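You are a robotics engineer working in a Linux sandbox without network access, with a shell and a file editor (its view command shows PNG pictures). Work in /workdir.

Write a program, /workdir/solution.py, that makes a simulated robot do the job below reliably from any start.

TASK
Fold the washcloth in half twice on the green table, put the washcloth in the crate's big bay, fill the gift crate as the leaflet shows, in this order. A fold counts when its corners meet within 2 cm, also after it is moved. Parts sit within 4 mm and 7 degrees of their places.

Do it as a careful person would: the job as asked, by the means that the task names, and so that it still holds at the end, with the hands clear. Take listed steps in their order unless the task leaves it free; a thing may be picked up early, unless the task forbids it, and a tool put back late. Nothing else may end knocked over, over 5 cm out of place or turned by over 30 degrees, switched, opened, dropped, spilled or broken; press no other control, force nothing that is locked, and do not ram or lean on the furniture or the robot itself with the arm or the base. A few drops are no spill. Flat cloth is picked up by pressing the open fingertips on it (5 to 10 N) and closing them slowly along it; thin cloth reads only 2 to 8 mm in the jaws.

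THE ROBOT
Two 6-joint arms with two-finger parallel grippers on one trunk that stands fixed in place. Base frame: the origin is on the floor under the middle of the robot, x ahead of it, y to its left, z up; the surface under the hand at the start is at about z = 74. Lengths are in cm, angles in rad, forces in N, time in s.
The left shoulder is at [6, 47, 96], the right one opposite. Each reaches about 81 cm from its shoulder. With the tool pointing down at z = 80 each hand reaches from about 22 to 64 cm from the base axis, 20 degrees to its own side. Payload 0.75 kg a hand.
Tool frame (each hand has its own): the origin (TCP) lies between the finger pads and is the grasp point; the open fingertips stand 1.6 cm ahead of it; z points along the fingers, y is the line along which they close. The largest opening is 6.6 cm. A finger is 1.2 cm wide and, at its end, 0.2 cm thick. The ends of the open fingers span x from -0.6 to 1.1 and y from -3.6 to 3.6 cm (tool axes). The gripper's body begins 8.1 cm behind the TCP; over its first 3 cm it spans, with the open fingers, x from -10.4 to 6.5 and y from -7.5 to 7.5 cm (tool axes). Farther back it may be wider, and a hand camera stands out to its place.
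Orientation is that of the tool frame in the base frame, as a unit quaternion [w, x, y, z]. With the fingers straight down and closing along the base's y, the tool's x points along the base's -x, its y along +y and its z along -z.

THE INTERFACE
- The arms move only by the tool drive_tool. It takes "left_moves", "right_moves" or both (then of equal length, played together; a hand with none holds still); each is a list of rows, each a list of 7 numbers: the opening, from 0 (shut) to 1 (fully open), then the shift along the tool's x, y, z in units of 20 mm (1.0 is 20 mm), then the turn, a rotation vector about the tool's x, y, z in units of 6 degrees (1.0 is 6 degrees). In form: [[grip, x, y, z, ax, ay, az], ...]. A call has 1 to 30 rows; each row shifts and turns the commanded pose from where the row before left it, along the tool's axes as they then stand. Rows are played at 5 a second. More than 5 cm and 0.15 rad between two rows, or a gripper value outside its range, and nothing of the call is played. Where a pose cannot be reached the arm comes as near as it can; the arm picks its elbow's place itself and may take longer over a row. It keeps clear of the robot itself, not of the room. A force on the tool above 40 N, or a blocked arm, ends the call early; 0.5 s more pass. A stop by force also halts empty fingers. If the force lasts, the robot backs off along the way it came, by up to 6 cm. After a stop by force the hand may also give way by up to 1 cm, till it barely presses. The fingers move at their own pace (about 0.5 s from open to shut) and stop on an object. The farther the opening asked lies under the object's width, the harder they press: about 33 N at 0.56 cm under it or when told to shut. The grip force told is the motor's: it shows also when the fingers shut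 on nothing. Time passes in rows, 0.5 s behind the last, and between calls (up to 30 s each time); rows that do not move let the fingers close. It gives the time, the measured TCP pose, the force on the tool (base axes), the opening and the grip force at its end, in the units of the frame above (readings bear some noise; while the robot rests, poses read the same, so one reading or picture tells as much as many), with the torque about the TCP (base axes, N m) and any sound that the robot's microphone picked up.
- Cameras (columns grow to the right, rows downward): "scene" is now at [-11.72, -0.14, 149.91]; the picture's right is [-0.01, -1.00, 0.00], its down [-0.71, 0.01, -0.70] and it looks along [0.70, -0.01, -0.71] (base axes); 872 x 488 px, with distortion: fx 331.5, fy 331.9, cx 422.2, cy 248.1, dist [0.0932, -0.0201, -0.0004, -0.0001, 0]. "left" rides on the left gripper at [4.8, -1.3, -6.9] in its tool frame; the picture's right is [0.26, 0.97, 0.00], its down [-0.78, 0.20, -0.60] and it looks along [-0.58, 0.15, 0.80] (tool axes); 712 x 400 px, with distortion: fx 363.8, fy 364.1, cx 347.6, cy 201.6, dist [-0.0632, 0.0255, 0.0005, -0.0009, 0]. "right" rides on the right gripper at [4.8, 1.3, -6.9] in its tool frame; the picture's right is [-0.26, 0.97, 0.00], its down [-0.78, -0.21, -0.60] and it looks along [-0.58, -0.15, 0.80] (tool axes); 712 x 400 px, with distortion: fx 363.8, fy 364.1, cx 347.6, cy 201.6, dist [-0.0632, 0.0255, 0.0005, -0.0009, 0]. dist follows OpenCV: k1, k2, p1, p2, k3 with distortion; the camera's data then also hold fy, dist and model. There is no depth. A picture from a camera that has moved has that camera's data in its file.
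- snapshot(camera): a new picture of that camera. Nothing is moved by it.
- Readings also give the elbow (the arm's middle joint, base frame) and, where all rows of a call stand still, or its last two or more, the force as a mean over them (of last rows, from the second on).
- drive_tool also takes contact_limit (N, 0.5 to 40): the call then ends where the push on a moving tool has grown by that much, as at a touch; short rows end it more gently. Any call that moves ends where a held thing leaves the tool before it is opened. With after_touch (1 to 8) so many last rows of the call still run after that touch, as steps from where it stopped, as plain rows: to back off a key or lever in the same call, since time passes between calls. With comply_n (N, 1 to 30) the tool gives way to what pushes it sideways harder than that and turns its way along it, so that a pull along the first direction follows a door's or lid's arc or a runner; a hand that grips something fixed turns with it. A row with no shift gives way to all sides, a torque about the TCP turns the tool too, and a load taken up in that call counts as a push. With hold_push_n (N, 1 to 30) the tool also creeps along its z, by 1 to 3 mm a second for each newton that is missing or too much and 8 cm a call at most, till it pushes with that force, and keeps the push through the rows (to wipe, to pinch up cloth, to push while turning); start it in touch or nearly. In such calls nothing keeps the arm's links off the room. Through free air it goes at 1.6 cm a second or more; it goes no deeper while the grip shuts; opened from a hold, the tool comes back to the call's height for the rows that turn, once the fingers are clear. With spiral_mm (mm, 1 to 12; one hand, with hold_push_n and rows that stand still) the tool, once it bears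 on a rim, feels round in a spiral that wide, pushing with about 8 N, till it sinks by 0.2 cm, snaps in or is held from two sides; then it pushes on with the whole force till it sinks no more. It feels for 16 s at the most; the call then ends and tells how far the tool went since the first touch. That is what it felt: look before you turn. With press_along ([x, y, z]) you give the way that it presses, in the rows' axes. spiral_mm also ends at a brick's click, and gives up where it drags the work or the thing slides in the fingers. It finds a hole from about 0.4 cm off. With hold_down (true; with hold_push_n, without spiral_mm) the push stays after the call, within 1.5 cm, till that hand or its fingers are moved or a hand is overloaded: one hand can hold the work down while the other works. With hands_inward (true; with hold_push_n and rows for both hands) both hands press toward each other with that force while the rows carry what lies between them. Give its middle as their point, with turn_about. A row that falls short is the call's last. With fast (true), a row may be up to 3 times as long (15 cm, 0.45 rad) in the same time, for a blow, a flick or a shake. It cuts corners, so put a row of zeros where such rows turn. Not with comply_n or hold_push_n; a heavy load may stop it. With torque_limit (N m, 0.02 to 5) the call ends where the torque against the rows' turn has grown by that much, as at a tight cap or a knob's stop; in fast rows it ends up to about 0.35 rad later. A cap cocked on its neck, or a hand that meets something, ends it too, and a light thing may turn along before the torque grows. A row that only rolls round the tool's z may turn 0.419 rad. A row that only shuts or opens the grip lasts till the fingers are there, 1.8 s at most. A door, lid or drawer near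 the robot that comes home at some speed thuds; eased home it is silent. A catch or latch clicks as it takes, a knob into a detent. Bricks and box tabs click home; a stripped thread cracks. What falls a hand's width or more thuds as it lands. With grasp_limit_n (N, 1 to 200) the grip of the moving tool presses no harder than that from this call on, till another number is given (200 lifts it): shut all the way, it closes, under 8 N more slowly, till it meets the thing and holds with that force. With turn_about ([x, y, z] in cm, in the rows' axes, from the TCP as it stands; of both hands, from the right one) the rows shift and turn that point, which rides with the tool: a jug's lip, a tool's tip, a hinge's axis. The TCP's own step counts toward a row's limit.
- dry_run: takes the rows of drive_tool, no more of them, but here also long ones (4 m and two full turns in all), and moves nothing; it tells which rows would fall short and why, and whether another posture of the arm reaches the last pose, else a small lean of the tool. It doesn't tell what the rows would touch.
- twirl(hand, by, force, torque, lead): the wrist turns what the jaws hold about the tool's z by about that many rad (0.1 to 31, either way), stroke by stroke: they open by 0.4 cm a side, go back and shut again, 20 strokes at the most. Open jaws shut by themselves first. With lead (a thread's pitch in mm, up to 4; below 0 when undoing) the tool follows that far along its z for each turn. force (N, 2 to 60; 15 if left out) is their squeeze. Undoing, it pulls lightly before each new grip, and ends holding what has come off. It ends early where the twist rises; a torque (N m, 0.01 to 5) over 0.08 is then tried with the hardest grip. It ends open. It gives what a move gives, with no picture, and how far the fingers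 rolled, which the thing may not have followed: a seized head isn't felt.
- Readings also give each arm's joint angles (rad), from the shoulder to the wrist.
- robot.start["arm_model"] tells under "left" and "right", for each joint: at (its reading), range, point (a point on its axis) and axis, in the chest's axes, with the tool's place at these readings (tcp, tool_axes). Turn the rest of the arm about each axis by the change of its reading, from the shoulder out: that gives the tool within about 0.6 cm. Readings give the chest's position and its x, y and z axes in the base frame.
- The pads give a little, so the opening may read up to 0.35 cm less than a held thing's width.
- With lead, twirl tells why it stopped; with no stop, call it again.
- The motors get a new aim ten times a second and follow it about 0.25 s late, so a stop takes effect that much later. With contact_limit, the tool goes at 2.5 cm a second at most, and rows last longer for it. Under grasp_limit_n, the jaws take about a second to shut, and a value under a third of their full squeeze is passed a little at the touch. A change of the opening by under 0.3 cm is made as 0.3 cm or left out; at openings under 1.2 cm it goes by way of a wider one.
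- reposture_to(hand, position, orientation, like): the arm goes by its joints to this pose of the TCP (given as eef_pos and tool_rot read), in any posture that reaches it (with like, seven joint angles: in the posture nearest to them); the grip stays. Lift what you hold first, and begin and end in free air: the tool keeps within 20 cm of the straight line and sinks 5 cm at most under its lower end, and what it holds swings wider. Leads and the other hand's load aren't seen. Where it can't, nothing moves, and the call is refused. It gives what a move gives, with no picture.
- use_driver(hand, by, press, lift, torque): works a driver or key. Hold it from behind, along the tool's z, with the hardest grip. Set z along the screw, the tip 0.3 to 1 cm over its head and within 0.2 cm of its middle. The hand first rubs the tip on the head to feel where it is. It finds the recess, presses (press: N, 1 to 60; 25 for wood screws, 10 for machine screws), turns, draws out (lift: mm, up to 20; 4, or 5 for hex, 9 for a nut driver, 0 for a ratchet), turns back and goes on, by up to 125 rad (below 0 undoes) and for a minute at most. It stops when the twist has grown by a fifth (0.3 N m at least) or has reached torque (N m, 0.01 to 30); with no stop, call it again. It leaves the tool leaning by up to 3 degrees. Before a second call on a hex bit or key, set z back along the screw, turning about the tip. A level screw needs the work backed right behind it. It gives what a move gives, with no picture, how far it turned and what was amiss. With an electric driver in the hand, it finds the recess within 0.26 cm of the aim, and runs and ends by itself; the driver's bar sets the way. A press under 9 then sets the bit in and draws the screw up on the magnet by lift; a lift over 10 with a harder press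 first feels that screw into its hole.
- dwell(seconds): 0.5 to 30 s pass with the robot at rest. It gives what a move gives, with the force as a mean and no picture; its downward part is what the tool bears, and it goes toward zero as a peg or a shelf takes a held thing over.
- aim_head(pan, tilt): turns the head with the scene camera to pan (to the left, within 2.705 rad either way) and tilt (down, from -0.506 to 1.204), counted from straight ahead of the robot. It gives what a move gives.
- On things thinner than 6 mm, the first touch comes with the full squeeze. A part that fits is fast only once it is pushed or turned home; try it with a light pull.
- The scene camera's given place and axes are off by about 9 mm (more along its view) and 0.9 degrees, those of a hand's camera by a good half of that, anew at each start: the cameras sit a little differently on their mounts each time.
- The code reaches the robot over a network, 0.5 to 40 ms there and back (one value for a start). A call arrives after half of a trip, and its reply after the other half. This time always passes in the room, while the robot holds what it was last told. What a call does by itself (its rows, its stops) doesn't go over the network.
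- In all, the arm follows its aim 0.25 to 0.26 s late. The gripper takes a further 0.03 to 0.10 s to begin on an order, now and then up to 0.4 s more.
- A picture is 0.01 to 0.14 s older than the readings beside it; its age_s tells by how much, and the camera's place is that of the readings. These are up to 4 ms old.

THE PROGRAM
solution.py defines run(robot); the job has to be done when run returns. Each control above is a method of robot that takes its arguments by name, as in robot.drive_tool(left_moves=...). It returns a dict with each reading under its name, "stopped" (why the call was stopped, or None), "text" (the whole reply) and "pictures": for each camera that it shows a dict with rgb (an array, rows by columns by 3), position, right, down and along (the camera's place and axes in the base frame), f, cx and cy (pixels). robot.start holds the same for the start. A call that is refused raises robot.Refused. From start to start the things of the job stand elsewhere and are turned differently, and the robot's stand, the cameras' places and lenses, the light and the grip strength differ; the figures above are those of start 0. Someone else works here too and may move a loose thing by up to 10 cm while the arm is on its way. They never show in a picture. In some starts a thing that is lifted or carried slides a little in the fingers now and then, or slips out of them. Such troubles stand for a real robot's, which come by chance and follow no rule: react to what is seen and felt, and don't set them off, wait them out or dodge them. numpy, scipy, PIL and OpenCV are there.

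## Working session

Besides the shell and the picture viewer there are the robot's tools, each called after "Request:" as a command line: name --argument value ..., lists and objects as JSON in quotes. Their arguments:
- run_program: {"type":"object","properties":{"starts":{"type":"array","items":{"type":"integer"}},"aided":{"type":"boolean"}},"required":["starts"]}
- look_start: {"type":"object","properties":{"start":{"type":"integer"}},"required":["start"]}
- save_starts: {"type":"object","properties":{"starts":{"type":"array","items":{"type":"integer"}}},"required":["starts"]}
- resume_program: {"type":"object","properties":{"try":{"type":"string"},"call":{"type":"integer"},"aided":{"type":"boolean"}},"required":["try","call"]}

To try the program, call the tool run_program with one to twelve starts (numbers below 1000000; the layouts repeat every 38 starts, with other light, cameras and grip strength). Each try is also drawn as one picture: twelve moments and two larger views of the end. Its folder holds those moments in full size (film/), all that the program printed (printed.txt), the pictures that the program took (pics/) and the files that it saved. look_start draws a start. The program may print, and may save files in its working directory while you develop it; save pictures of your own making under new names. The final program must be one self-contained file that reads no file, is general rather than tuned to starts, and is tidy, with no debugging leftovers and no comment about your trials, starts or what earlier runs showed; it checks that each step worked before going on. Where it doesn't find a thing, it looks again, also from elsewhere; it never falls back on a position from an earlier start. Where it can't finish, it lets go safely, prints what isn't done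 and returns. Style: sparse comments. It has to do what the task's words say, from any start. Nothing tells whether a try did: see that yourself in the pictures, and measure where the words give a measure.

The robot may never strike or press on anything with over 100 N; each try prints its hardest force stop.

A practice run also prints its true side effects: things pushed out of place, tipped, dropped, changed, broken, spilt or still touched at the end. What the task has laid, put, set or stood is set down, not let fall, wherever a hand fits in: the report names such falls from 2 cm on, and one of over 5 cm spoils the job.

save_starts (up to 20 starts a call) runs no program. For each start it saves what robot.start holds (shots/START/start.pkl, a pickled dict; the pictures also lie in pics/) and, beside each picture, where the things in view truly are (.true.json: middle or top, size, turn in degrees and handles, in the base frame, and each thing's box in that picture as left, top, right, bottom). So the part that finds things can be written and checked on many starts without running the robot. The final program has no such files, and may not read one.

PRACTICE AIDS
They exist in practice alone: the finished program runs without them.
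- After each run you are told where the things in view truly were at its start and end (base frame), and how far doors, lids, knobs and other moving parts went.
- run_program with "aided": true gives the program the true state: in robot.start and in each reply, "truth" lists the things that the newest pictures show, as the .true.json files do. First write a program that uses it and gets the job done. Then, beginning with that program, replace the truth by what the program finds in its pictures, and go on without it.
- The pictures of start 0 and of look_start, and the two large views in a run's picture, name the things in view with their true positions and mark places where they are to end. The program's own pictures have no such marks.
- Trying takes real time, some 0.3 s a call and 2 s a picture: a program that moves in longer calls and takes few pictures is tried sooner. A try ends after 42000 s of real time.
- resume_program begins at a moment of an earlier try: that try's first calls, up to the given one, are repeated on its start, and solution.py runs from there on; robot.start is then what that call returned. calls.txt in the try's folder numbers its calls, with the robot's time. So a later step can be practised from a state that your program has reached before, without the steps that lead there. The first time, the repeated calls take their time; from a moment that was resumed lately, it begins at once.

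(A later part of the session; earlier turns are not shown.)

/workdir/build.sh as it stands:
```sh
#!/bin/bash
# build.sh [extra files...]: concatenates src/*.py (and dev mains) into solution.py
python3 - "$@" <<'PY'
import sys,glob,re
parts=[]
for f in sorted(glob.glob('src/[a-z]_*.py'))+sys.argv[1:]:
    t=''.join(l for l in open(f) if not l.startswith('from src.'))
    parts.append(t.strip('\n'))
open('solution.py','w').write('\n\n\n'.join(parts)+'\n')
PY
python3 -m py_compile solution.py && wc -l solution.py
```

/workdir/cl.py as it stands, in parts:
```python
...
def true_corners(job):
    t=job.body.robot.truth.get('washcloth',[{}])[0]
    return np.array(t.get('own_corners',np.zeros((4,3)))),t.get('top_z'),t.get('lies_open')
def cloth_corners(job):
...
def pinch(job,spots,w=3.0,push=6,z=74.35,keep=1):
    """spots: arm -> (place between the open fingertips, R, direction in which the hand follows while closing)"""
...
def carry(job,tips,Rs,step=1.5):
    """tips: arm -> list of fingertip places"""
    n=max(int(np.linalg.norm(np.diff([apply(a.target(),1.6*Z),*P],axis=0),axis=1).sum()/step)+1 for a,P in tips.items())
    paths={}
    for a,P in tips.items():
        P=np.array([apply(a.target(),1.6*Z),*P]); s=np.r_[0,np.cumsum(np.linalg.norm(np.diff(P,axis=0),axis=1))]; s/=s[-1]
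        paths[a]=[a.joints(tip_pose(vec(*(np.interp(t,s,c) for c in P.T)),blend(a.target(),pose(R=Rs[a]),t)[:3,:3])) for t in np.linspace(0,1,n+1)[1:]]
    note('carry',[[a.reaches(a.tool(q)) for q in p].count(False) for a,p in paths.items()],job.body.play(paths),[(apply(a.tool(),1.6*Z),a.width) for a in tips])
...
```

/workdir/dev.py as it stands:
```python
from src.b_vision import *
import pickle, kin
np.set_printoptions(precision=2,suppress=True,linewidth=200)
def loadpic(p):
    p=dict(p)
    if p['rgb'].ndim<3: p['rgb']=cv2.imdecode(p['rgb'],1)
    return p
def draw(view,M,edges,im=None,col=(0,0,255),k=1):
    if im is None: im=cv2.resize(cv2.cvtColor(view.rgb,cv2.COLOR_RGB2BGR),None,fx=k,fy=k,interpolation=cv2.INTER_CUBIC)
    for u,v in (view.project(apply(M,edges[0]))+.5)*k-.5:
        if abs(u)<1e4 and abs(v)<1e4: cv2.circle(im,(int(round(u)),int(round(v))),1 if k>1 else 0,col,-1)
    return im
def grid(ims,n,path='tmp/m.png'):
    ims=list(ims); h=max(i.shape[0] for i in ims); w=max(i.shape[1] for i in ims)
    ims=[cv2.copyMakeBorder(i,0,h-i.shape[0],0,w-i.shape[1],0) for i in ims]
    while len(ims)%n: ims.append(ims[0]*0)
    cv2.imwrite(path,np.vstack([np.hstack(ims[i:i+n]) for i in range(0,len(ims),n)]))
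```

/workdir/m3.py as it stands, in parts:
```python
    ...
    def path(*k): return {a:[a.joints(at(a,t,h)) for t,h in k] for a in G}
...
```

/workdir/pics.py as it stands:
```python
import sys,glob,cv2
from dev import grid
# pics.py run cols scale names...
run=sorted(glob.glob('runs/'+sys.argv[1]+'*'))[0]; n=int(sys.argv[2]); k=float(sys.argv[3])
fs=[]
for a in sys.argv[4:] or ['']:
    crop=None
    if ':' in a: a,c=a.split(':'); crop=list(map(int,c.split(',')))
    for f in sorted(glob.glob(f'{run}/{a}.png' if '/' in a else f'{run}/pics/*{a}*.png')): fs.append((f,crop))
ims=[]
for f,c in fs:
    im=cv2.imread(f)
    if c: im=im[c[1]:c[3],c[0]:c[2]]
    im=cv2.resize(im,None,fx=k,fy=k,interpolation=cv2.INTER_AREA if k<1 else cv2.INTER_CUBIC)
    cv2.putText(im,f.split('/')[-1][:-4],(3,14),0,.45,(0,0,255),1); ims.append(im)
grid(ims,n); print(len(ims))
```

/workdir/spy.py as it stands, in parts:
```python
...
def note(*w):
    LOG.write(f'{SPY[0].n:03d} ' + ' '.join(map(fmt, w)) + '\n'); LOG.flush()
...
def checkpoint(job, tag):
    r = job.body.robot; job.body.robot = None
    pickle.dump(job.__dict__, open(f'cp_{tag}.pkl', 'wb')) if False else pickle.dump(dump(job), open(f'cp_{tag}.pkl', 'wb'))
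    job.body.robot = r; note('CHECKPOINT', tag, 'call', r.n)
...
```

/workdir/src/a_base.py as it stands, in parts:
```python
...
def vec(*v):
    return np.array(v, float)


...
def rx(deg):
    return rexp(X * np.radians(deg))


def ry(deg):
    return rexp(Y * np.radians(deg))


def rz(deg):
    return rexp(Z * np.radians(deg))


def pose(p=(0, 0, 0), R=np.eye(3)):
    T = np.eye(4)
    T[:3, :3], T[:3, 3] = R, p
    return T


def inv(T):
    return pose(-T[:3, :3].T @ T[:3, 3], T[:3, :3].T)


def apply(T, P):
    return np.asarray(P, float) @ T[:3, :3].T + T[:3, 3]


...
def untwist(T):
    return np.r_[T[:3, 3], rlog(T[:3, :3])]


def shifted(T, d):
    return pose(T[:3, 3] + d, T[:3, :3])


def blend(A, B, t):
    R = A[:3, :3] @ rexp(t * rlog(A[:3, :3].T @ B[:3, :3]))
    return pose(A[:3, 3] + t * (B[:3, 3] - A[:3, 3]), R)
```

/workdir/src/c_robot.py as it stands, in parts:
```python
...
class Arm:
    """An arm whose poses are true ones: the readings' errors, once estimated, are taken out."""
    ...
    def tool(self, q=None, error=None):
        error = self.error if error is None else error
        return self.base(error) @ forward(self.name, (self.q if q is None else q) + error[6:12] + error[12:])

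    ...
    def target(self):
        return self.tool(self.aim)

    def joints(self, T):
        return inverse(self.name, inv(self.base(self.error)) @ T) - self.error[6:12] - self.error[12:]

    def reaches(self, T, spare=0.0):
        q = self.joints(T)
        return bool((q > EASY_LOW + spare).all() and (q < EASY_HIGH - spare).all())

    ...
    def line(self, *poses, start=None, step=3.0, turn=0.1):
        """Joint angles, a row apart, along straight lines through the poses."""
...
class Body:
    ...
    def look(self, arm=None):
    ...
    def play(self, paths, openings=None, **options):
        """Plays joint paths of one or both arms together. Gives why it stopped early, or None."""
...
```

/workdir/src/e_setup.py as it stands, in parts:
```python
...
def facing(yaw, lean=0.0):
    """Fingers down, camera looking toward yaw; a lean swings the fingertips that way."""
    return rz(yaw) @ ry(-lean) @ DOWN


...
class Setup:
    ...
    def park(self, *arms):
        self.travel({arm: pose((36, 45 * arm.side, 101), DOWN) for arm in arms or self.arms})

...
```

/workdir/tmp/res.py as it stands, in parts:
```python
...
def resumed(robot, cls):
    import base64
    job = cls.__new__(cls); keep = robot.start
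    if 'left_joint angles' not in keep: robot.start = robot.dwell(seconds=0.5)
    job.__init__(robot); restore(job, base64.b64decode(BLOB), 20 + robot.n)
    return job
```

View /workdir/tmp/m1.png

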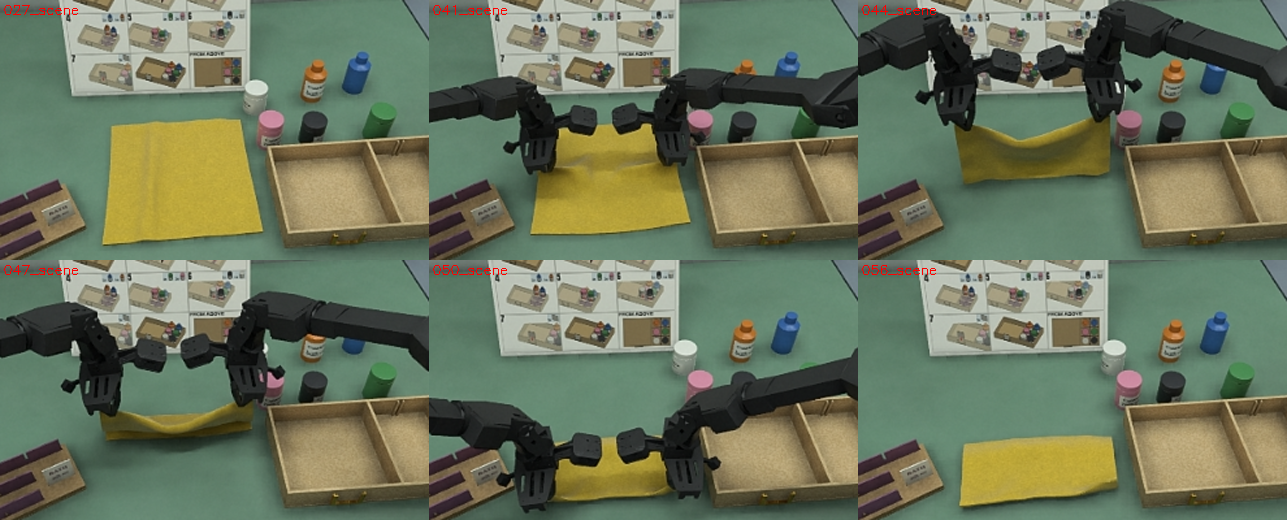

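View /workdir/tmp/m.png

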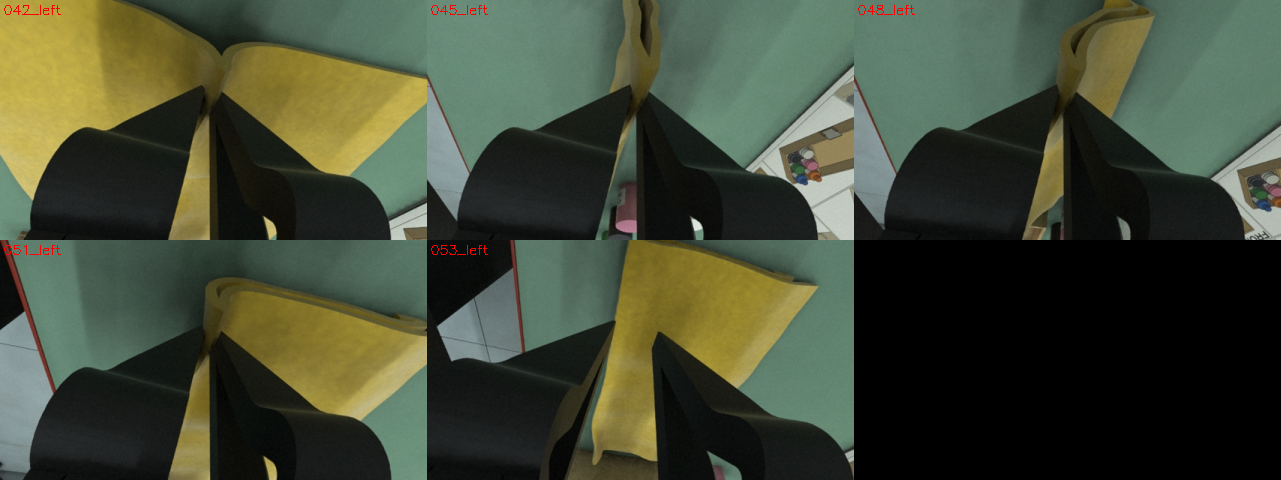

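```bash
cd /workdir
cat >> cl.py <<'E'
def tips(a): return apply(a.tool(),1.6*Z)
def tc(job,tag):
    job.body.look(); T,top,op=true_corners(job); note(tag,T,top,op,'max gap',max(np.linalg.norm(a-b) for a in T for b in T)); return T
E
cat > m7.py <<'E'
@guarded
def run(robot):
    job=resumed(robot,Setup); b=job.body; w=job.world; L,R=job.arms
    C,yaw=cloth_corners(job); Q=rz(yaw)[:2,:2]; o=4.0; inset=.8; side=2.2; hem=o+inset-.3
    Rs={L:facing(yaw-90,0),R:facing(yaw+90,0)}
    G=pinch(job,{L:(C[0]+Q@(inset+o/2,-side),Rs[L],Q@(o/2-.2,0)),R:(C[1]+Q@(inset+o/2,side),Rs[R],Q@(o/2-.2,0))},o)
    P={a:tips(a) for a in G}; half=np.linalg.norm(P[L]-P[R])/2; y=(P[L][1]+P[R][1])/2+1
    far=43.5
    Rs={L:facing(-90,0),R:facing(90,0)}
    def at(*xh): return {a:[vec(x,y+a.side*half,74.3+h) for x,h in xh] for a in G}
    carry(job,at((far-17,11)),Rs,2); tc(job,'apex')
    carry(job,at((far-12,9),(far-8,5)),Rs,2); T=tc(job,'near'); b.look(L); b.look(R)
    carry(job,{L:[vec(T[3,0]-hem,T[3,1]-side,75.2)],R:[vec(T[2,0]-hem,T[2,1]+side,75.2)]},Rs); tc(job,'laid'); b.look(L)
    b.play({a:[a.aim]*6+a.line(shifted(a.target(),7*Z),step=1.5) for a in G},{a:np.linspace(0,5.0,6) for a in G}); b.look(L); b.look(R)
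    job.park(); T=tc(job,'fold1')
    checkpoint(job,'fold1')
    if max(np.linalg.norm(T[0]-T[3]),np.linalg.norm(T[1]-T[2]))>2.5: return
    o=4.5; hem=o+inset-.3
    e=(T[0]+T[3])[:2]/2-(6,0); Rs={L:facing(0,0)}
    G=pinch(job,{L:(e-(0,inset+o/2),Rs[L],(0,.2-o/2))},o,7,z=74.6)
    tc(job,'pinched'); b.look(L); P=tips(L)
    Rs={L:rx(-7)@facing(0,0)}
    def at(*yh): return {L:[vec(P[0],P[1]+y,74.3+h) for y,h in yh]}
    carry(job,at((-3,7),(-9,10),(-15,7)),Rs,2); T=tc(job,'near'); b.look(L)
    e=(T[1]+T[2])[:2]/2-(6,0)
    carry(job,{L:[vec(e[0],e[1]+hem,75.8)]},Rs); tc(job,'laid'); b.look(L)
    b.play({a:[a.aim]*6+a.line(shifted(a.target(),7*Z),step=1.5) for a in G},{a:np.linspace(0,5.5,6) for a in G}); b.look(L)
    job.park(L); T=tc(job,'fold2')
    checkpoint(job,'fold2')
E
./build.sh spy.py tmp/res.py cl.py m7.py
```

```text
1131 solution.py
```

Request:
resume_program --try "runs/013_start5" --call 20 --aided true

```text
start 5: the program ran to its end; ended at 54 s after 23 calls; force stops 0; side effects: none; picture: runs/017_start5/film.png
truly, at the start (base frame, cm): washcloth middle [46.5, 0.1, 74.4], its own corners [[31.6, 14.8, 74.3], [31.6, -14.6, 74.3], [60.8, -14.4, 74.4], [61.4, 14.6, 74.3]], 99% lying open; green table top [65.5, -8.0, 74.0], turned -90.0 degrees; crate's big bay top [38.3, -28.3, 74.6], turned -90.0 degrees; long divider middle [40.1, 31.7, 76.5], turned -64.0 degrees; short divider middle [34.6, 32.6, 76.5], turned -64.0 degrees; short divider middle [30.6, 30.7, 76.5], turned -64.0 degrees; gift card middle [37.2, 22.3, 77.2], turned -64.0 degrees; bath oil bottle middle [67.8, -32.3, 78.9], turned -82.0 degrees; bath foam bottle middle [69.7, -42.9, 78.9], turned 36.0 degrees; bath salt jar middle [53.9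, -19.5, 77.7], turned -65.0 degrees; body scrub jar middle [54.1, -43.2, 77.7], turned 61.0 degrees; body butter jar middle [64.9, -18.2, 77.2], turned -180.0 degrees; clay mask jar middle [53.9, -28.8, 77.2], turned -22.0 degrees; divider rack middle [36.0, 29.8, 74.7], turned -64.0 degrees; gift crate middle [38.0, -35.0, 76.6], turned -90.0 degrees
truly, at the end (base frame, cm): washcloth middle [37.8, 0.9, 74.7], its own corners [[40.7, 15.3, 77.4], [38.0, -13.5, 75.6], [45.0, -14.2, 74.4], [45.7, 15.6, 74.3]], 51% lying open; green table top [65.5, -8.0, 74.0], turned -90.0 degrees; crate's big bay top [38.3, -28.3, 74.6], turned -90.0 degrees; long divider middle [40.1, 31.7, 76.5], turned -64.0 degrees; short divider middle [34.6, 32.6, 76.5], turned -64.0 degrees; short divider middle [30.6, 30.7, 76.5], turned -64.0 degrees; gift card middle [37.2, 22.3, 77.2], turned -64.0 degrees; bath oil bottle middle [67.8, -32.3, 78.9], turned -82.0 degrees; bath foam bottle middle [69.7, -42.9, 78.9], turned 36.0 degrees; bath salt jar middle [53.9, -19.5, 77.7], turned -65.0 degrees; body scrub jar middle [54.1, -43.2, 77.7], turned 61.0 degrees; body butter jar middle [64.9, -18.2, 77.2], turned -180.0 degrees; clay mask jar middle [53.9, -28.8, 77.2], turned -22.0 degrees; gift crate middle [38.0, -35.0, 76.6], turned -90.0 degrees; divider rack middle [36.0, 29.8, 74.7], turned -64.0 degrees
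```

```bash
cd /workdir; grep -v room runs/017_start5/log.txt | cut -c1-230; python3 pics.py 017 3 1.3 scene:260,130,590,330; cp tmp/m.png tmp/m1.png;  python3 pics.py 017 3 0.6 left right
```

```text
021 outline [[ 31.63  14.75] [ 31.65 -14.81] [ 61.1  -14.5 ] [ 61.63  14.43]] true [[ 31.6  14.8  74.3] [ 31.6 -14.6  74.3] [ 60.8 -14.4  74.4] [ 61.4  14.6  74.3]] 75.60 0.99
024 down (([ 0.18 -0.04  0.02] [0.2 0.2 4.4]) ([ 0.14 -0.02  0.04] [1.  1.1 2.3]))
025 push (([ 0.17 -0.04 -0.03] [-1.2  0.8  8.1]) ([ 0.2   0.07 -0.16] [-1.6 -2.8 10.3]))
026 shut (([-0.04 -0.45 -0.04] [-4.7  2.9  6.7] 0.43) ([-0.27  0.32 -0.13] [-2.6 -1.   7.5] 0.43))
027 up (([-0.03  0.04  1.89] [ 0.7 -0.4 -3.5] 0.43) ([-0.13 -0.11  1.8 ] [-0.1  0.8 -1.9] 0.43))
030 carry (0 0) None (([26.61 12.92 85.28] 0.43) ([ 26.52 -11.34  85.35] 0.43))
031 apex [[ 25.8  15.3  83.9] [ 25.7 -13.3  84. ] [ 46.  -14.1  74.4] [ 46.8  15.5  74.3]] 86.60 0.74 max gap 37.00
032 carry (0 0) None (([35.53 13.12 79.42] 0.43) ([ 35.58 -11.52  79.42] 0.43))
033 near [[ 34.7  15.5  78. ] [ 34.7 -13.4  78.1] [ 46.  -14.1  74.4] [ 46.8  15.5  74.3]] 80.70 0.55 max gap 31.89
036 carry (0 0) None (([42.19 13.13 75.52] 0.43) ([ 41.33 -11.73  75.41] 0.43))
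037 laid [[ 40.8  15.4  75. ] [ 39.8 -13.5  75.3] [ 46.8 -14.1  74.4] [ 47.7  15.5  74.3]] 76.80 0.51 max gap 30.11
043 fold1 [[ 40.7  15.3  77.4] [ 38.  -13.5  75.6] [ 45.  -14.2  74.4] [ 45.7  15.6  74.3]] 77.40 0.51 max gap 30.13
043 CHECKPOINT fold1 call 43
5
5
```

View /workdir/tmp/m1.png

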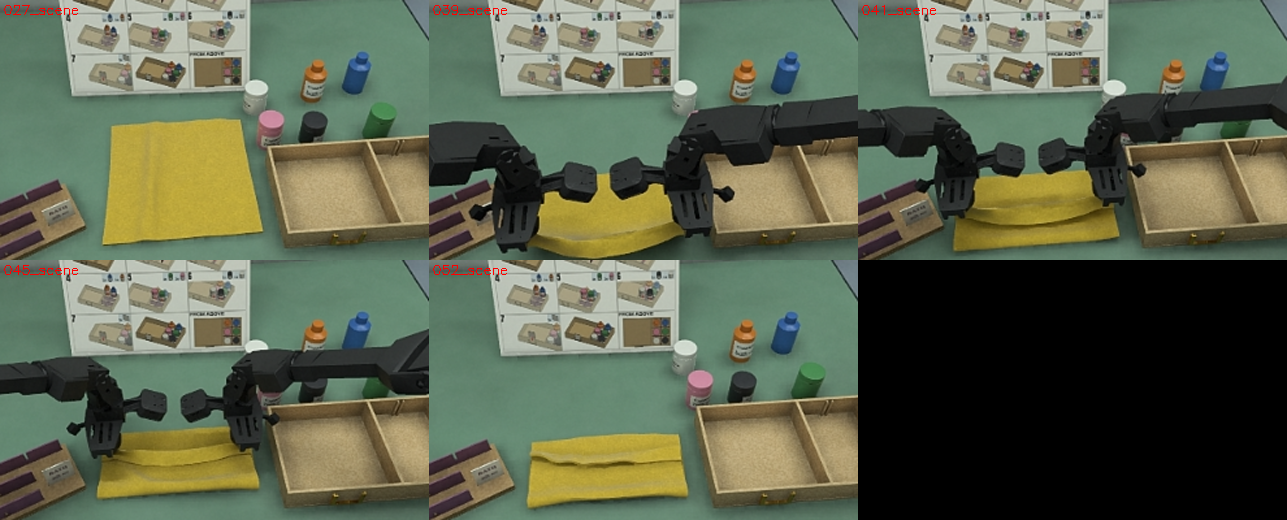

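View /workdir/tmp/m.png

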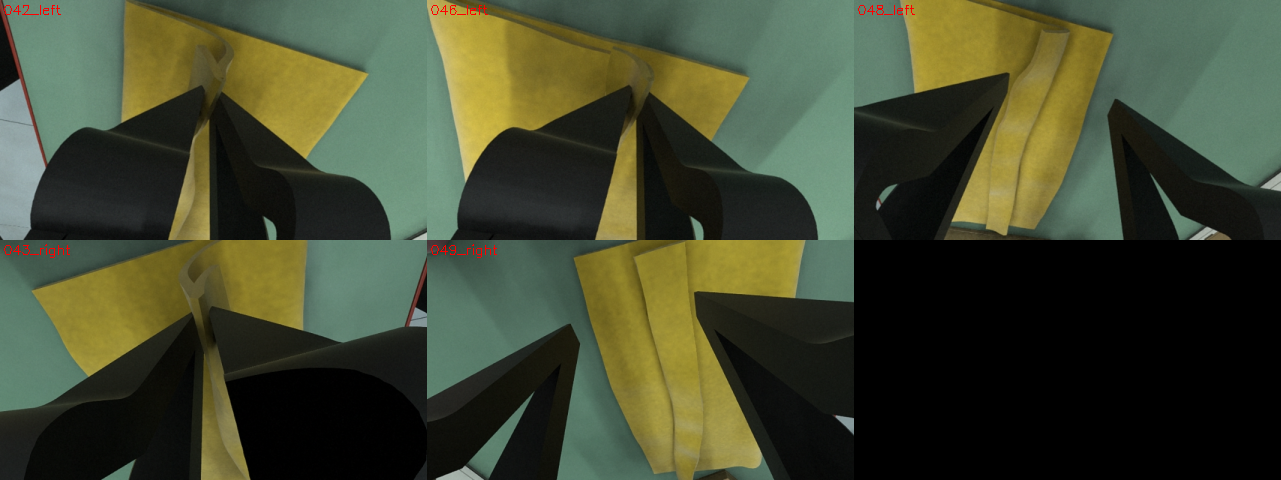

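```bash
cd /workdir && python3 pics.py 016 2 1.4 048_left:280,0,712,250 051_left:280,0,712,250 053_left:230,0,662,250 045_left:230,0,662,250; cp tmp/m.png tmp/m1.png; ls runs/016_start5/film; python3 -c "
import cv2;print(cv2.imread('runs/016_start5/film.png').shape)"
```

```text
4
00_24s.png
01_29s.png
02_35s.png
03_43s.png
04_45s.png
05_48s.png
06_48s.png
07_49s.png
08_52s.png
09_58s.png
10_58s.png
11_58s.png
(1000, 1280, 3)
```

View /workdir/tmp/m1.png

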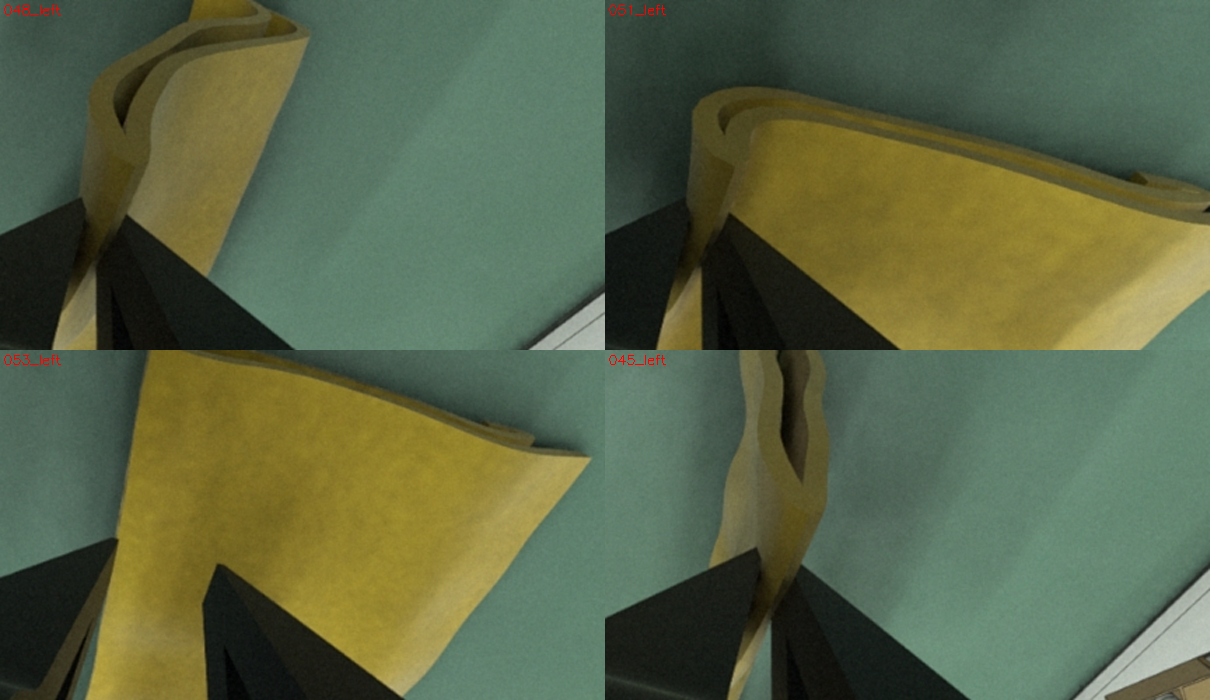

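View /workdir/runs/016_start5/film.png

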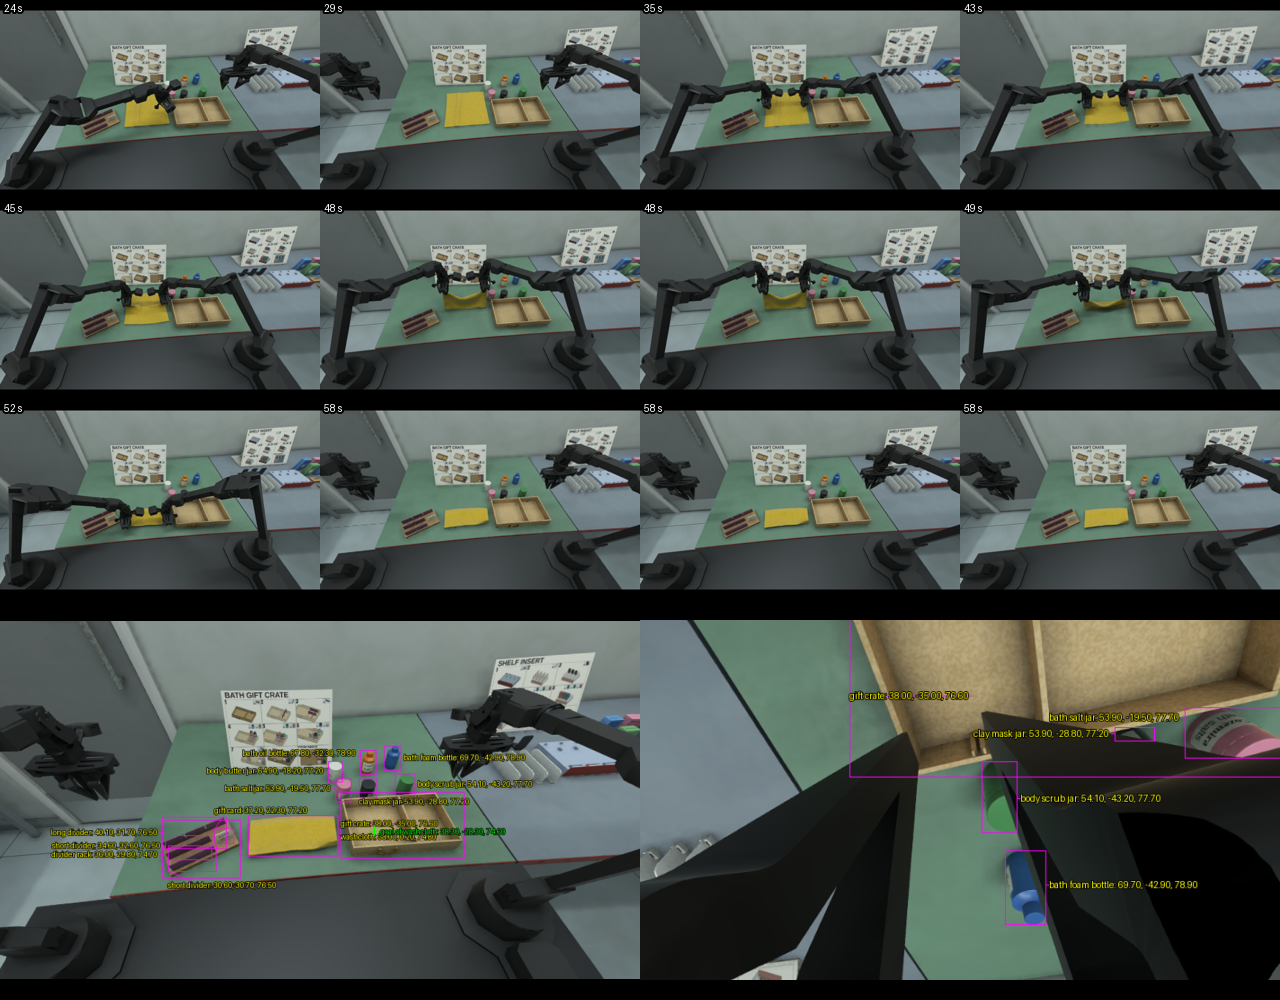

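```bash
cd /workdir
cat > t19.py <<'E'
import sys; sys.path.insert(0,'.')
from src.e_setup import *
np.set_printoptions(precision=2,suppress=True,linewidth=200)
def tip_pose(p,R): return pose(p-1.6*R[:,2],R)
A=Arm('right')
for y in (-14,-8,-2):
  for x,h,t in ((53,14,15),(53,14,25),(48,13,20),(42,10,30),(35,4,40),(30,1,45),(30,1,55)):
    T=tip_pose(vec(x,y,74.3+h),ry(-t)@facing(90,0)); print(y,x,h,t,A.reaches(T),A.joints(T))
E
python3 t19.py
```

```text
-14 53 14 15 True [ 0.67  0.69  1.1  -0.18  1.16 -0.84]
-14 53 14 25 True [ 0.72  0.6   1.3  -0.35  0.94 -0.69]
-14 48 13 20 True [ 0.76  0.52  1.44 -0.3   0.94 -0.66]
-14 42 10 30 True [ 0.92  0.42  1.8  -0.66  0.7  -0.19]
-14 35 4 40 True [ 1.14  0.49  2.05 -1.23  0.67  0.6 ]
-14 30 1 45 True [ 1.31  0.58  2.12 -1.38  0.77  0.95]
-14 30 1 55 True [ 1.38  0.67  2.12 -1.51  0.94  1.14]
-8 53 14 15 True [ 0.76  0.88  0.74 -0.18  1.34 -0.79]
-8 53 14 25 True [ 0.8   0.76  1.01 -0.35  1.09 -0.65]
-8 48 13 20 True [ 0.84  0.67  1.18 -0.3   1.07 -0.61]
-8 42 10 30 True [ 1.    0.55  1.56 -0.61  0.82 -0.2 ]
-8 35 4 40 True [ 1.2   0.6   1.81 -1.06  0.76  0.45]
-8 30 1 45 True [ 1.35  0.68  1.88 -1.21  0.83  0.76]
-8 30 1 55 True [ 1.41  0.75  1.88 -1.37  0.97  0.95]
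-2 53 14 15 False [ 0.83  1.16  0.2  -0.19  1.6  -0.77]
-2 53 14 25 False [ 0.87  1.04  0.47 -0.34  1.35 -0.67]
-2 48 13 20 True [ 0.91  0.88  0.79 -0.29  1.27 -0.6 ]
-2 42 10 30 True [ 1.06  0.71  1.27 -0.56  0.97 -0.23]
-2 35 4 40 True [ 1.25  0.74  1.54 -0.93  0.86  0.31]
-2 30 1 45 True [ 1.38  0.8   1.6  -1.07  0.91  0.58]
-2 30 1 55 True [ 1.43  0.86  1.6  -1.25  1.03  0.76]
```

```bash
cd /workdir && cat >> cl.py <<'E'
def sweep(job,keys,step=1.5,**k):
    """keys: arm -> list of tool poses; equal counts"""
    paths={a:[] for a in keys}; A={a:a.target() for a in keys}
    for i in range(len(next(iter(keys.values())))):
        d=[untwist(inv(A[a])@keys[a][i]) for a in keys]
        n=int(max(max(np.linalg.norm(e[:3])/step,np.linalg.norm(e[3:])/.12) for e in d))+1
        for a in keys:
            paths[a]+=[a.joints(blend(A[a],keys[a][i],(j+1)/n)) for j in range(n)]; A[a]=keys[a][i]
    note('sweep',[[a.reaches(a.tool(q)) for q in p].count(False) for a,p in paths.items()],job.body.play(paths,**k),[(tips(a),a.width) for a in keys])
E
cat > m8.py <<'E'
@guarded
def run(robot):
    job=resumed(robot,Setup); b=job.body; w=job.world; L,R=job.arms
    C,yaw=cloth_corners(job); Q=rz(yaw)[:2,:2]; o=4.0; side=3.5
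    Rs={L:facing(yaw-90,5),R:facing(yaw+90,5)}
    G=pinch(job,{L:((C[0]+C[3])/2+Q@(.3,-side),Rs[L],(0,0)),R:((C[1]+C[2])/2+Q@(.3,side),Rs[R],(0,0))},o)
    P={a:tips(a) for a in G}; half=29.7/2-side; y=0
    def at(*xh): return {a:[tip_pose(vec(x,y+a.side*half,74.3+h),ry(-t)@facing(-90*a.side,5)) for x,h,t in xh] for a in G}
    sweep(job,at((P[L][0],10,0),(50,14.5,15)),2.0); tc(job,'hang')
    sweep(job,at((41.6,11.5,25))); tc(job,'touch'); b.look(L)
    sweep(job,at((31,0.9,40))); tc(job,'laid'); b.look(L)
    b.play({a:[a.aim]*3+a.line(a.target()@pose(-6*Z),step=1.5) for a in G},{a:[1,1.6] for a in G}); b.look(L)
    job.park(); T=tc(job,'fold1')
    checkpoint(job,'fold1')
    if max(np.linalg.norm(T[0]-T[3]),np.linalg.norm(T[1]-T[2]))>2.5: return
    m=T.mean(0)[:2]-(7,0.5); Rs={R:facing(0,5)}
    G=pinch(job,{R:(m,Rs[R],(0,0))},5.0,7,z=74.6)
    tc(job,'pinched'); b.look(R)
    def at(*xh): return {R:[tip_pose(vec(x,-4,74.3+h),ry(-t)@facing(90,0)) for x,h,t in xh]}
    sweep(job,{R:[shifted(R.target(),12*Z)]},2.0); tc(job,'hang'); b.look(R)
    sweep(job,at((50,14.5,20)),2.0); tc(job,'hang'); b.look(R)
    sweep(job,at((41.6,11.2,25))); tc(job,'touch'); b.look(R)
    sweep(job,at((31.5,1.2,40))); tc(job,'laid'); b.look(R)
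    job.T=R.target(); checkpoint(job,'laid2')
    b.play({a:[a.aim]*3+a.line(a.target()@pose(-6*Z),step=1.5) for a in G},{a:[2,2.6] for a in G}); b.look(R); tc(job,'fold2')
    checkpoint(job,'fold2')
E
./build.sh spy.py tmp/res.py cl.py m8.py
```

```text
1137 solution.py
```

Request:
resume_program --try "runs/013_start5" --call 20 --aided true

```text
start 5: the program ran to its end; ended at 87 s after 50 calls; force stops 0; side effects: face cloth is still touched; picture: runs/018_start5/film.png
truly, at the start (base frame, cm): washcloth middle [46.5, 0.1, 74.4], its own corners [[31.6, 14.8, 74.3], [31.6, -14.6, 74.3], [60.8, -14.4, 74.4], [61.4, 14.6, 74.3]], 99% lying open; green table top [65.5, -8.0, 74.0], turned -90.0 degrees; crate's big bay top [38.3, -28.3, 74.6], turned -90.0 degrees; long divider middle [40.1, 31.7, 76.5], turned -64.0 degrees; short divider middle [34.6, 32.6, 76.5], turned -64.0 degrees; short divider middle [30.6, 30.7, 76.5], turned -64.0 degrees; gift card middle [37.2, 22.3, 77.2], turned -64.0 degrees; bath oil bottle middle [67.8, -32.3, 78.9], turned -82.0 degrees; bath foam bottle middle [69.7, -42.9, 78.9], turned 36.0 degrees; bath salt jar middle [53.9, -19.5, 77.7], turned -65.0 degrees; body scrub jar middle [54.1, -43.2, 77.7], turned 61.0 degrees; body butter jar middle [64.9, -18.2, 77.2], turned -180.0 degrees; clay mask jar middle [53.9, -28.8, 77.2], turned -22.0 degrees; divider rack middle [36.0, 29.8, 74.7], turned -64.0 degrees; gift crate middle [38.0, -35.0, 76.6], turned -90.0 degrees
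truly, at the end (base frame, cm): washcloth middle [37.5, -4.0, 75.3], its own corners [[45.8, 1.4, 74.4], [46.2, 1.5, 74.8], [44.2, 3.2, 76.0], [44.5, 1.7, 74.3]], 27% lying open; green table top [65.5, -8.0, 74.0], turned -90.0 degrees; crate's big bay top [38.3, -28.3, 74.6], turned -90.0 degrees; long divider middle [40.1, 31.7, 76.5], turned -64.0 degrees; short divider middle [34.6, 32.6, 76.5], turned -64.0 degrees; short divider middle [30.6, 30.7, 76.5], turned -64.0 degrees; gift card middle [37.2, 22.3, 77.2], turned -64.0 degrees; bath oil bottle middle [67.8, -32.3, 78.9], turned -82.0 degrees; bath foam bottle middle [69.7, -42.9, 78.9], turned 36.0 degrees; bath salt jar middle [53.9, -19.5, 77.7], turned -65.0 degrees; body scrub jar middle [54.1, -43.2, 77.7], turned 61.0 degrees; body butter jar middle [64.9, -18.2, 77.2], turned -180.0 degrees; clay mask jar middle [53.9, -28.8, 77.2], turned -22.0 degrees; divider rack middle [36.0, 29.8, 74.7], turned -64.0 degrees; gift crate middle [38.0, -35.0, 76.6], turned -90.0 degrees
```

```bash
cd /workdir; grep -v room runs/018_start5/log.txt | cut -c1-230; python3 pics.py 018 4 0.97 scene:260,130,590,330; cp tmp/m.png tmp/m1.png;  python3 pics.py 018 3 0.6 left right
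```

```text
021 outline [[ 31.63  14.75] [ 31.65 -14.81] [ 61.1  -14.5 ] [ 61.63  14.43]] true [[ 31.6  14.8  74.3] [ 31.6 -14.6  74.3] [ 60.8 -14.4  74.4] [ 61.4  14.6  74.3]] 75.60 0.99
025 down (([0.15 0.13 0.07] [-1.6  0.3  3.4]) ([0.02 0.02 0.11] [ 0.6 -0.9  0.6]))
026 push (([ 0.21  0.06 -0.01] [-3.4  2.7  9.1]) ([ 0.1   0.1  -0.12] [-3.9 -4.3 10.5]))
027 shut (([ 0.28 -0.07  0.03] [-0.5 -0.2  7.6] 0.39) ([ 0.08  0.21 -0.1 ] [-1.2 -2.2  9.5] 0.39))
028 up (([-0.04  0.11  1.84] [ 0.2 -0.9 -2.9] 0.39) ([-0.16 -0.04  1.8 ] [ 2.   1.7 -2.4] 0.39))
031 sweep (0 0) None (([49.91 11.3  88.65] 0.39) ([ 49.94 -11.21  88.69] 0.35))
032 hang [[ 49.5  14.7  75.1] [ 49.7 -14.5  75.2] [ 52.  -14.6  75.7] [ 53.   14.8  75.4]] 90.00 0.13 max gap 29.49
033 sweep (0 0) None (([41.52 11.36 85.64] 0.39) ([ 41.52 -11.25  85.67] 0.35))
034 touch [[ 47.1  14.8  74.3] [ 46.2 -15.   74.3] [ 47.  -14.8  74.7] [ 48.   14.8  74.7]] 86.90 0.25 max gap 29.86
036 sweep (0 0) None (([31.4  11.28 75.57] 0.39) ([ 31.12 -11.21  75.4 ] 0.35))
037 laid [[ 44.7  14.4  74.3] [ 43.3 -15.2  74.4] [ 43.7 -15.   75. ] [ 45.2  14.5  74.9]] 76.70 0.50 max gap 29.76
044 fold1 [[ 44.7  14.4  74.3] [ 43.4 -15.2  74.4] [ 43.8 -15.1  75. ] [ 45.2  14.5  74.9]] 75.30 0.52 max gap 29.76
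044 CHECKPOINT fold1 call 44
049 down (([-0.12  0.13  0.19] [ 0.5 -0.4  3.3]))
050 push (([-0.05  0.2  -0.03] [-1.6 -2.8  8.1]))
051 shut (([-0.01  0.38 -0.03] [0.1 0.2 8.1] 0.86))
052 up (([0.01 0.06 1.87] [ 2.8  4.6 -3.1] 0.82))
054 pinched [[ 44.2  13.2  74.3] [ 43.1 -13.9  74.4] [ 43.3 -13.3  74.9] [ 44.7  13.3  74.9]] 78.40 0.44 max gap 27.25
056 sweep (0) None (([37.17 -0.44 88.27] 0.82))
057 hang [[43.8  1.2 74.3] [44.6 -1.6 74.5] [45.1 -3.  77. ] [44.2  2.  74.5]] 89.90 0.10 max gap 5.66
059 sweep (0) None (([50.05 -4.11 88.56] 0.78))
060 hang [[48.   1.5 74.3] [49.9  1.8 74.3] [52.4  2.4 76.5] [47.2  1.7 74.3]] 90.00 0.10 max gap 5.69
062 sweep (0) None (([41.46 -3.92 85.33] 0.78))
063 touch [[48.4  1.9 74.3] [49.   2.1 74.6] [46.9  3.6 75.6] [46.9  1.9 74.3]] 86.70 0.16 max gap 2.77
065 sweep (0) None (([31.51 -3.92 75.67] 0.78))
066 laid [[45.8  1.4 74.4] [46.2  1.5 74.8] [44.1  3.2 76. ] [44.5  1.7 74.3]] 78.80 0.27 max gap 2.96
067 CHECKPOINT laid2 call 67
070 fold2 [[45.8  1.4 74.4] [46.2  1.5 74.8] [44.2  3.2 76. ] [44.5  1.7 74.3]] 78.70 0.27 max gap 2.89
070 CHECKPOINT fold2 call 70
11
9
```

View /workdir/tmp/m1.png

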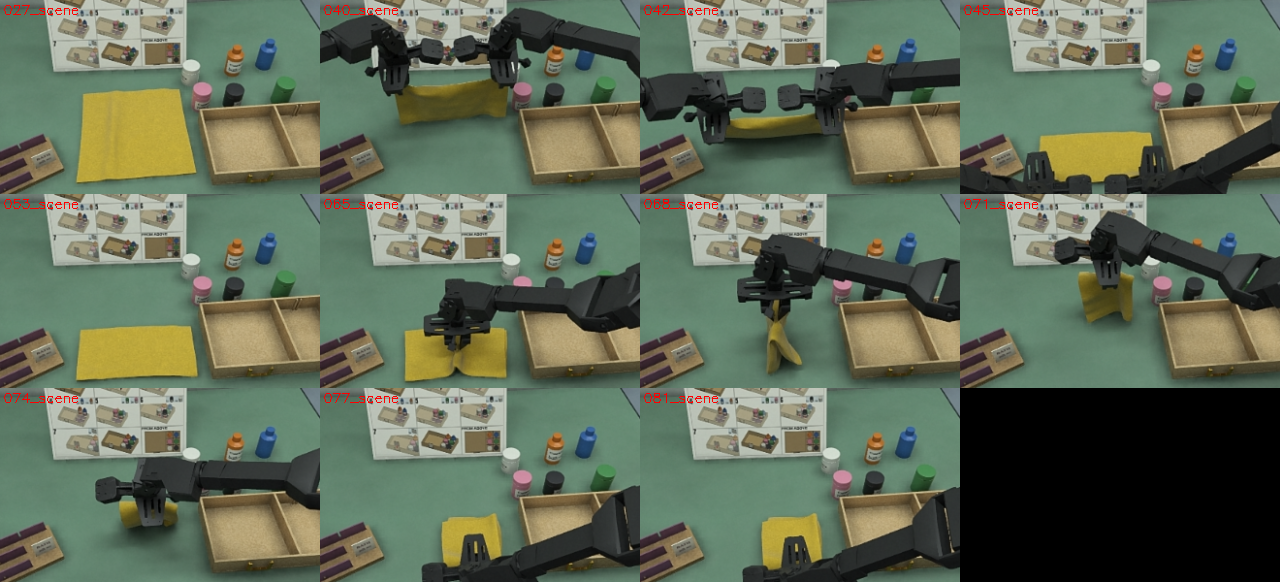

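View /workdir/tmp/m.png

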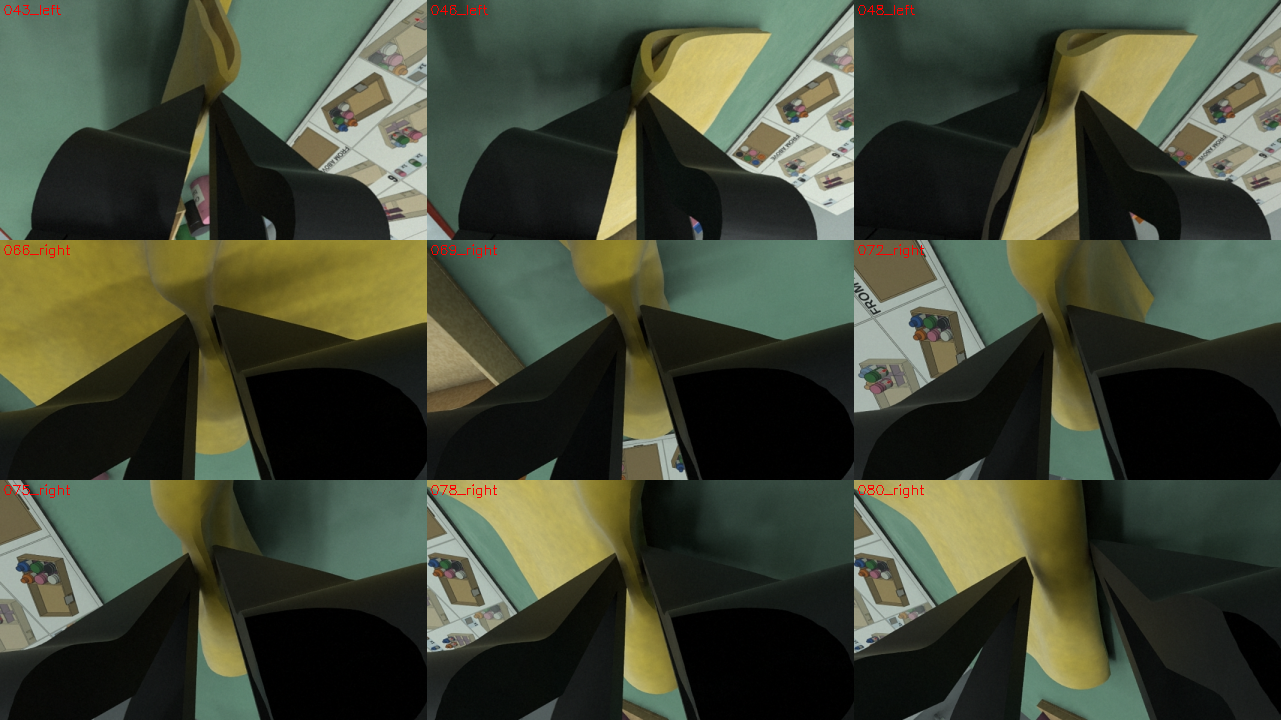

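```bash
cd /workdir
tail -14 runs/018_start5/calls.txt | cut -c1-200; tail -12 runs/018_start5/times.txt; python3 - <<'E'
import json
for n in ('078_right','080_right','046_left','048_left'):
    print(json.load(open(f'/workdir/runs/018_start5/pics/{n}.json'))['position'])
E
python3 pics.py 018 2 0.75 film/05* film/06* film/10* film/11*
```

```text
57 76.6 s snapshot
58 76.7 s snapshot
59 80.1 s drive_tool
60 80.1 s snapshot
61 80.2 s snapshot
62 82.2 s drive_tool
63 82.2 s snapshot
64 82.3 s snapshot
65 84.9 s drive_tool
66 84.9 s snapshot
67 85.0 s snapshot
68 86.6 s drive_tool
69 86.6 s snapshot
70 86.7 s snapshot
59 drive_tool 80.1 48.1 1413
60 snapshot 0.0 1.8 1415
61 snapshot 0.0 3.0 1418
62 drive_tool 82.2 32.6 1451
63 snapshot 0.0 1.7 1453
64 snapshot 0.0 3.2 1456
65 drive_tool 84.9 39.0 1495
66 snapshot 0.0 1.6 1497
67 snapshot 0.0 2.5 1499
68 drive_tool 86.6 20.9 1520
69 snapshot 0.0 1.3 1522
70 snapshot 0.0 2.3 1524
[24.8, -8.14, 81.27]
[24.22, -8.34, 81.35]
[25.02, 16.68, 81.09]
[24.98, 16.78, 81.01]
4
```

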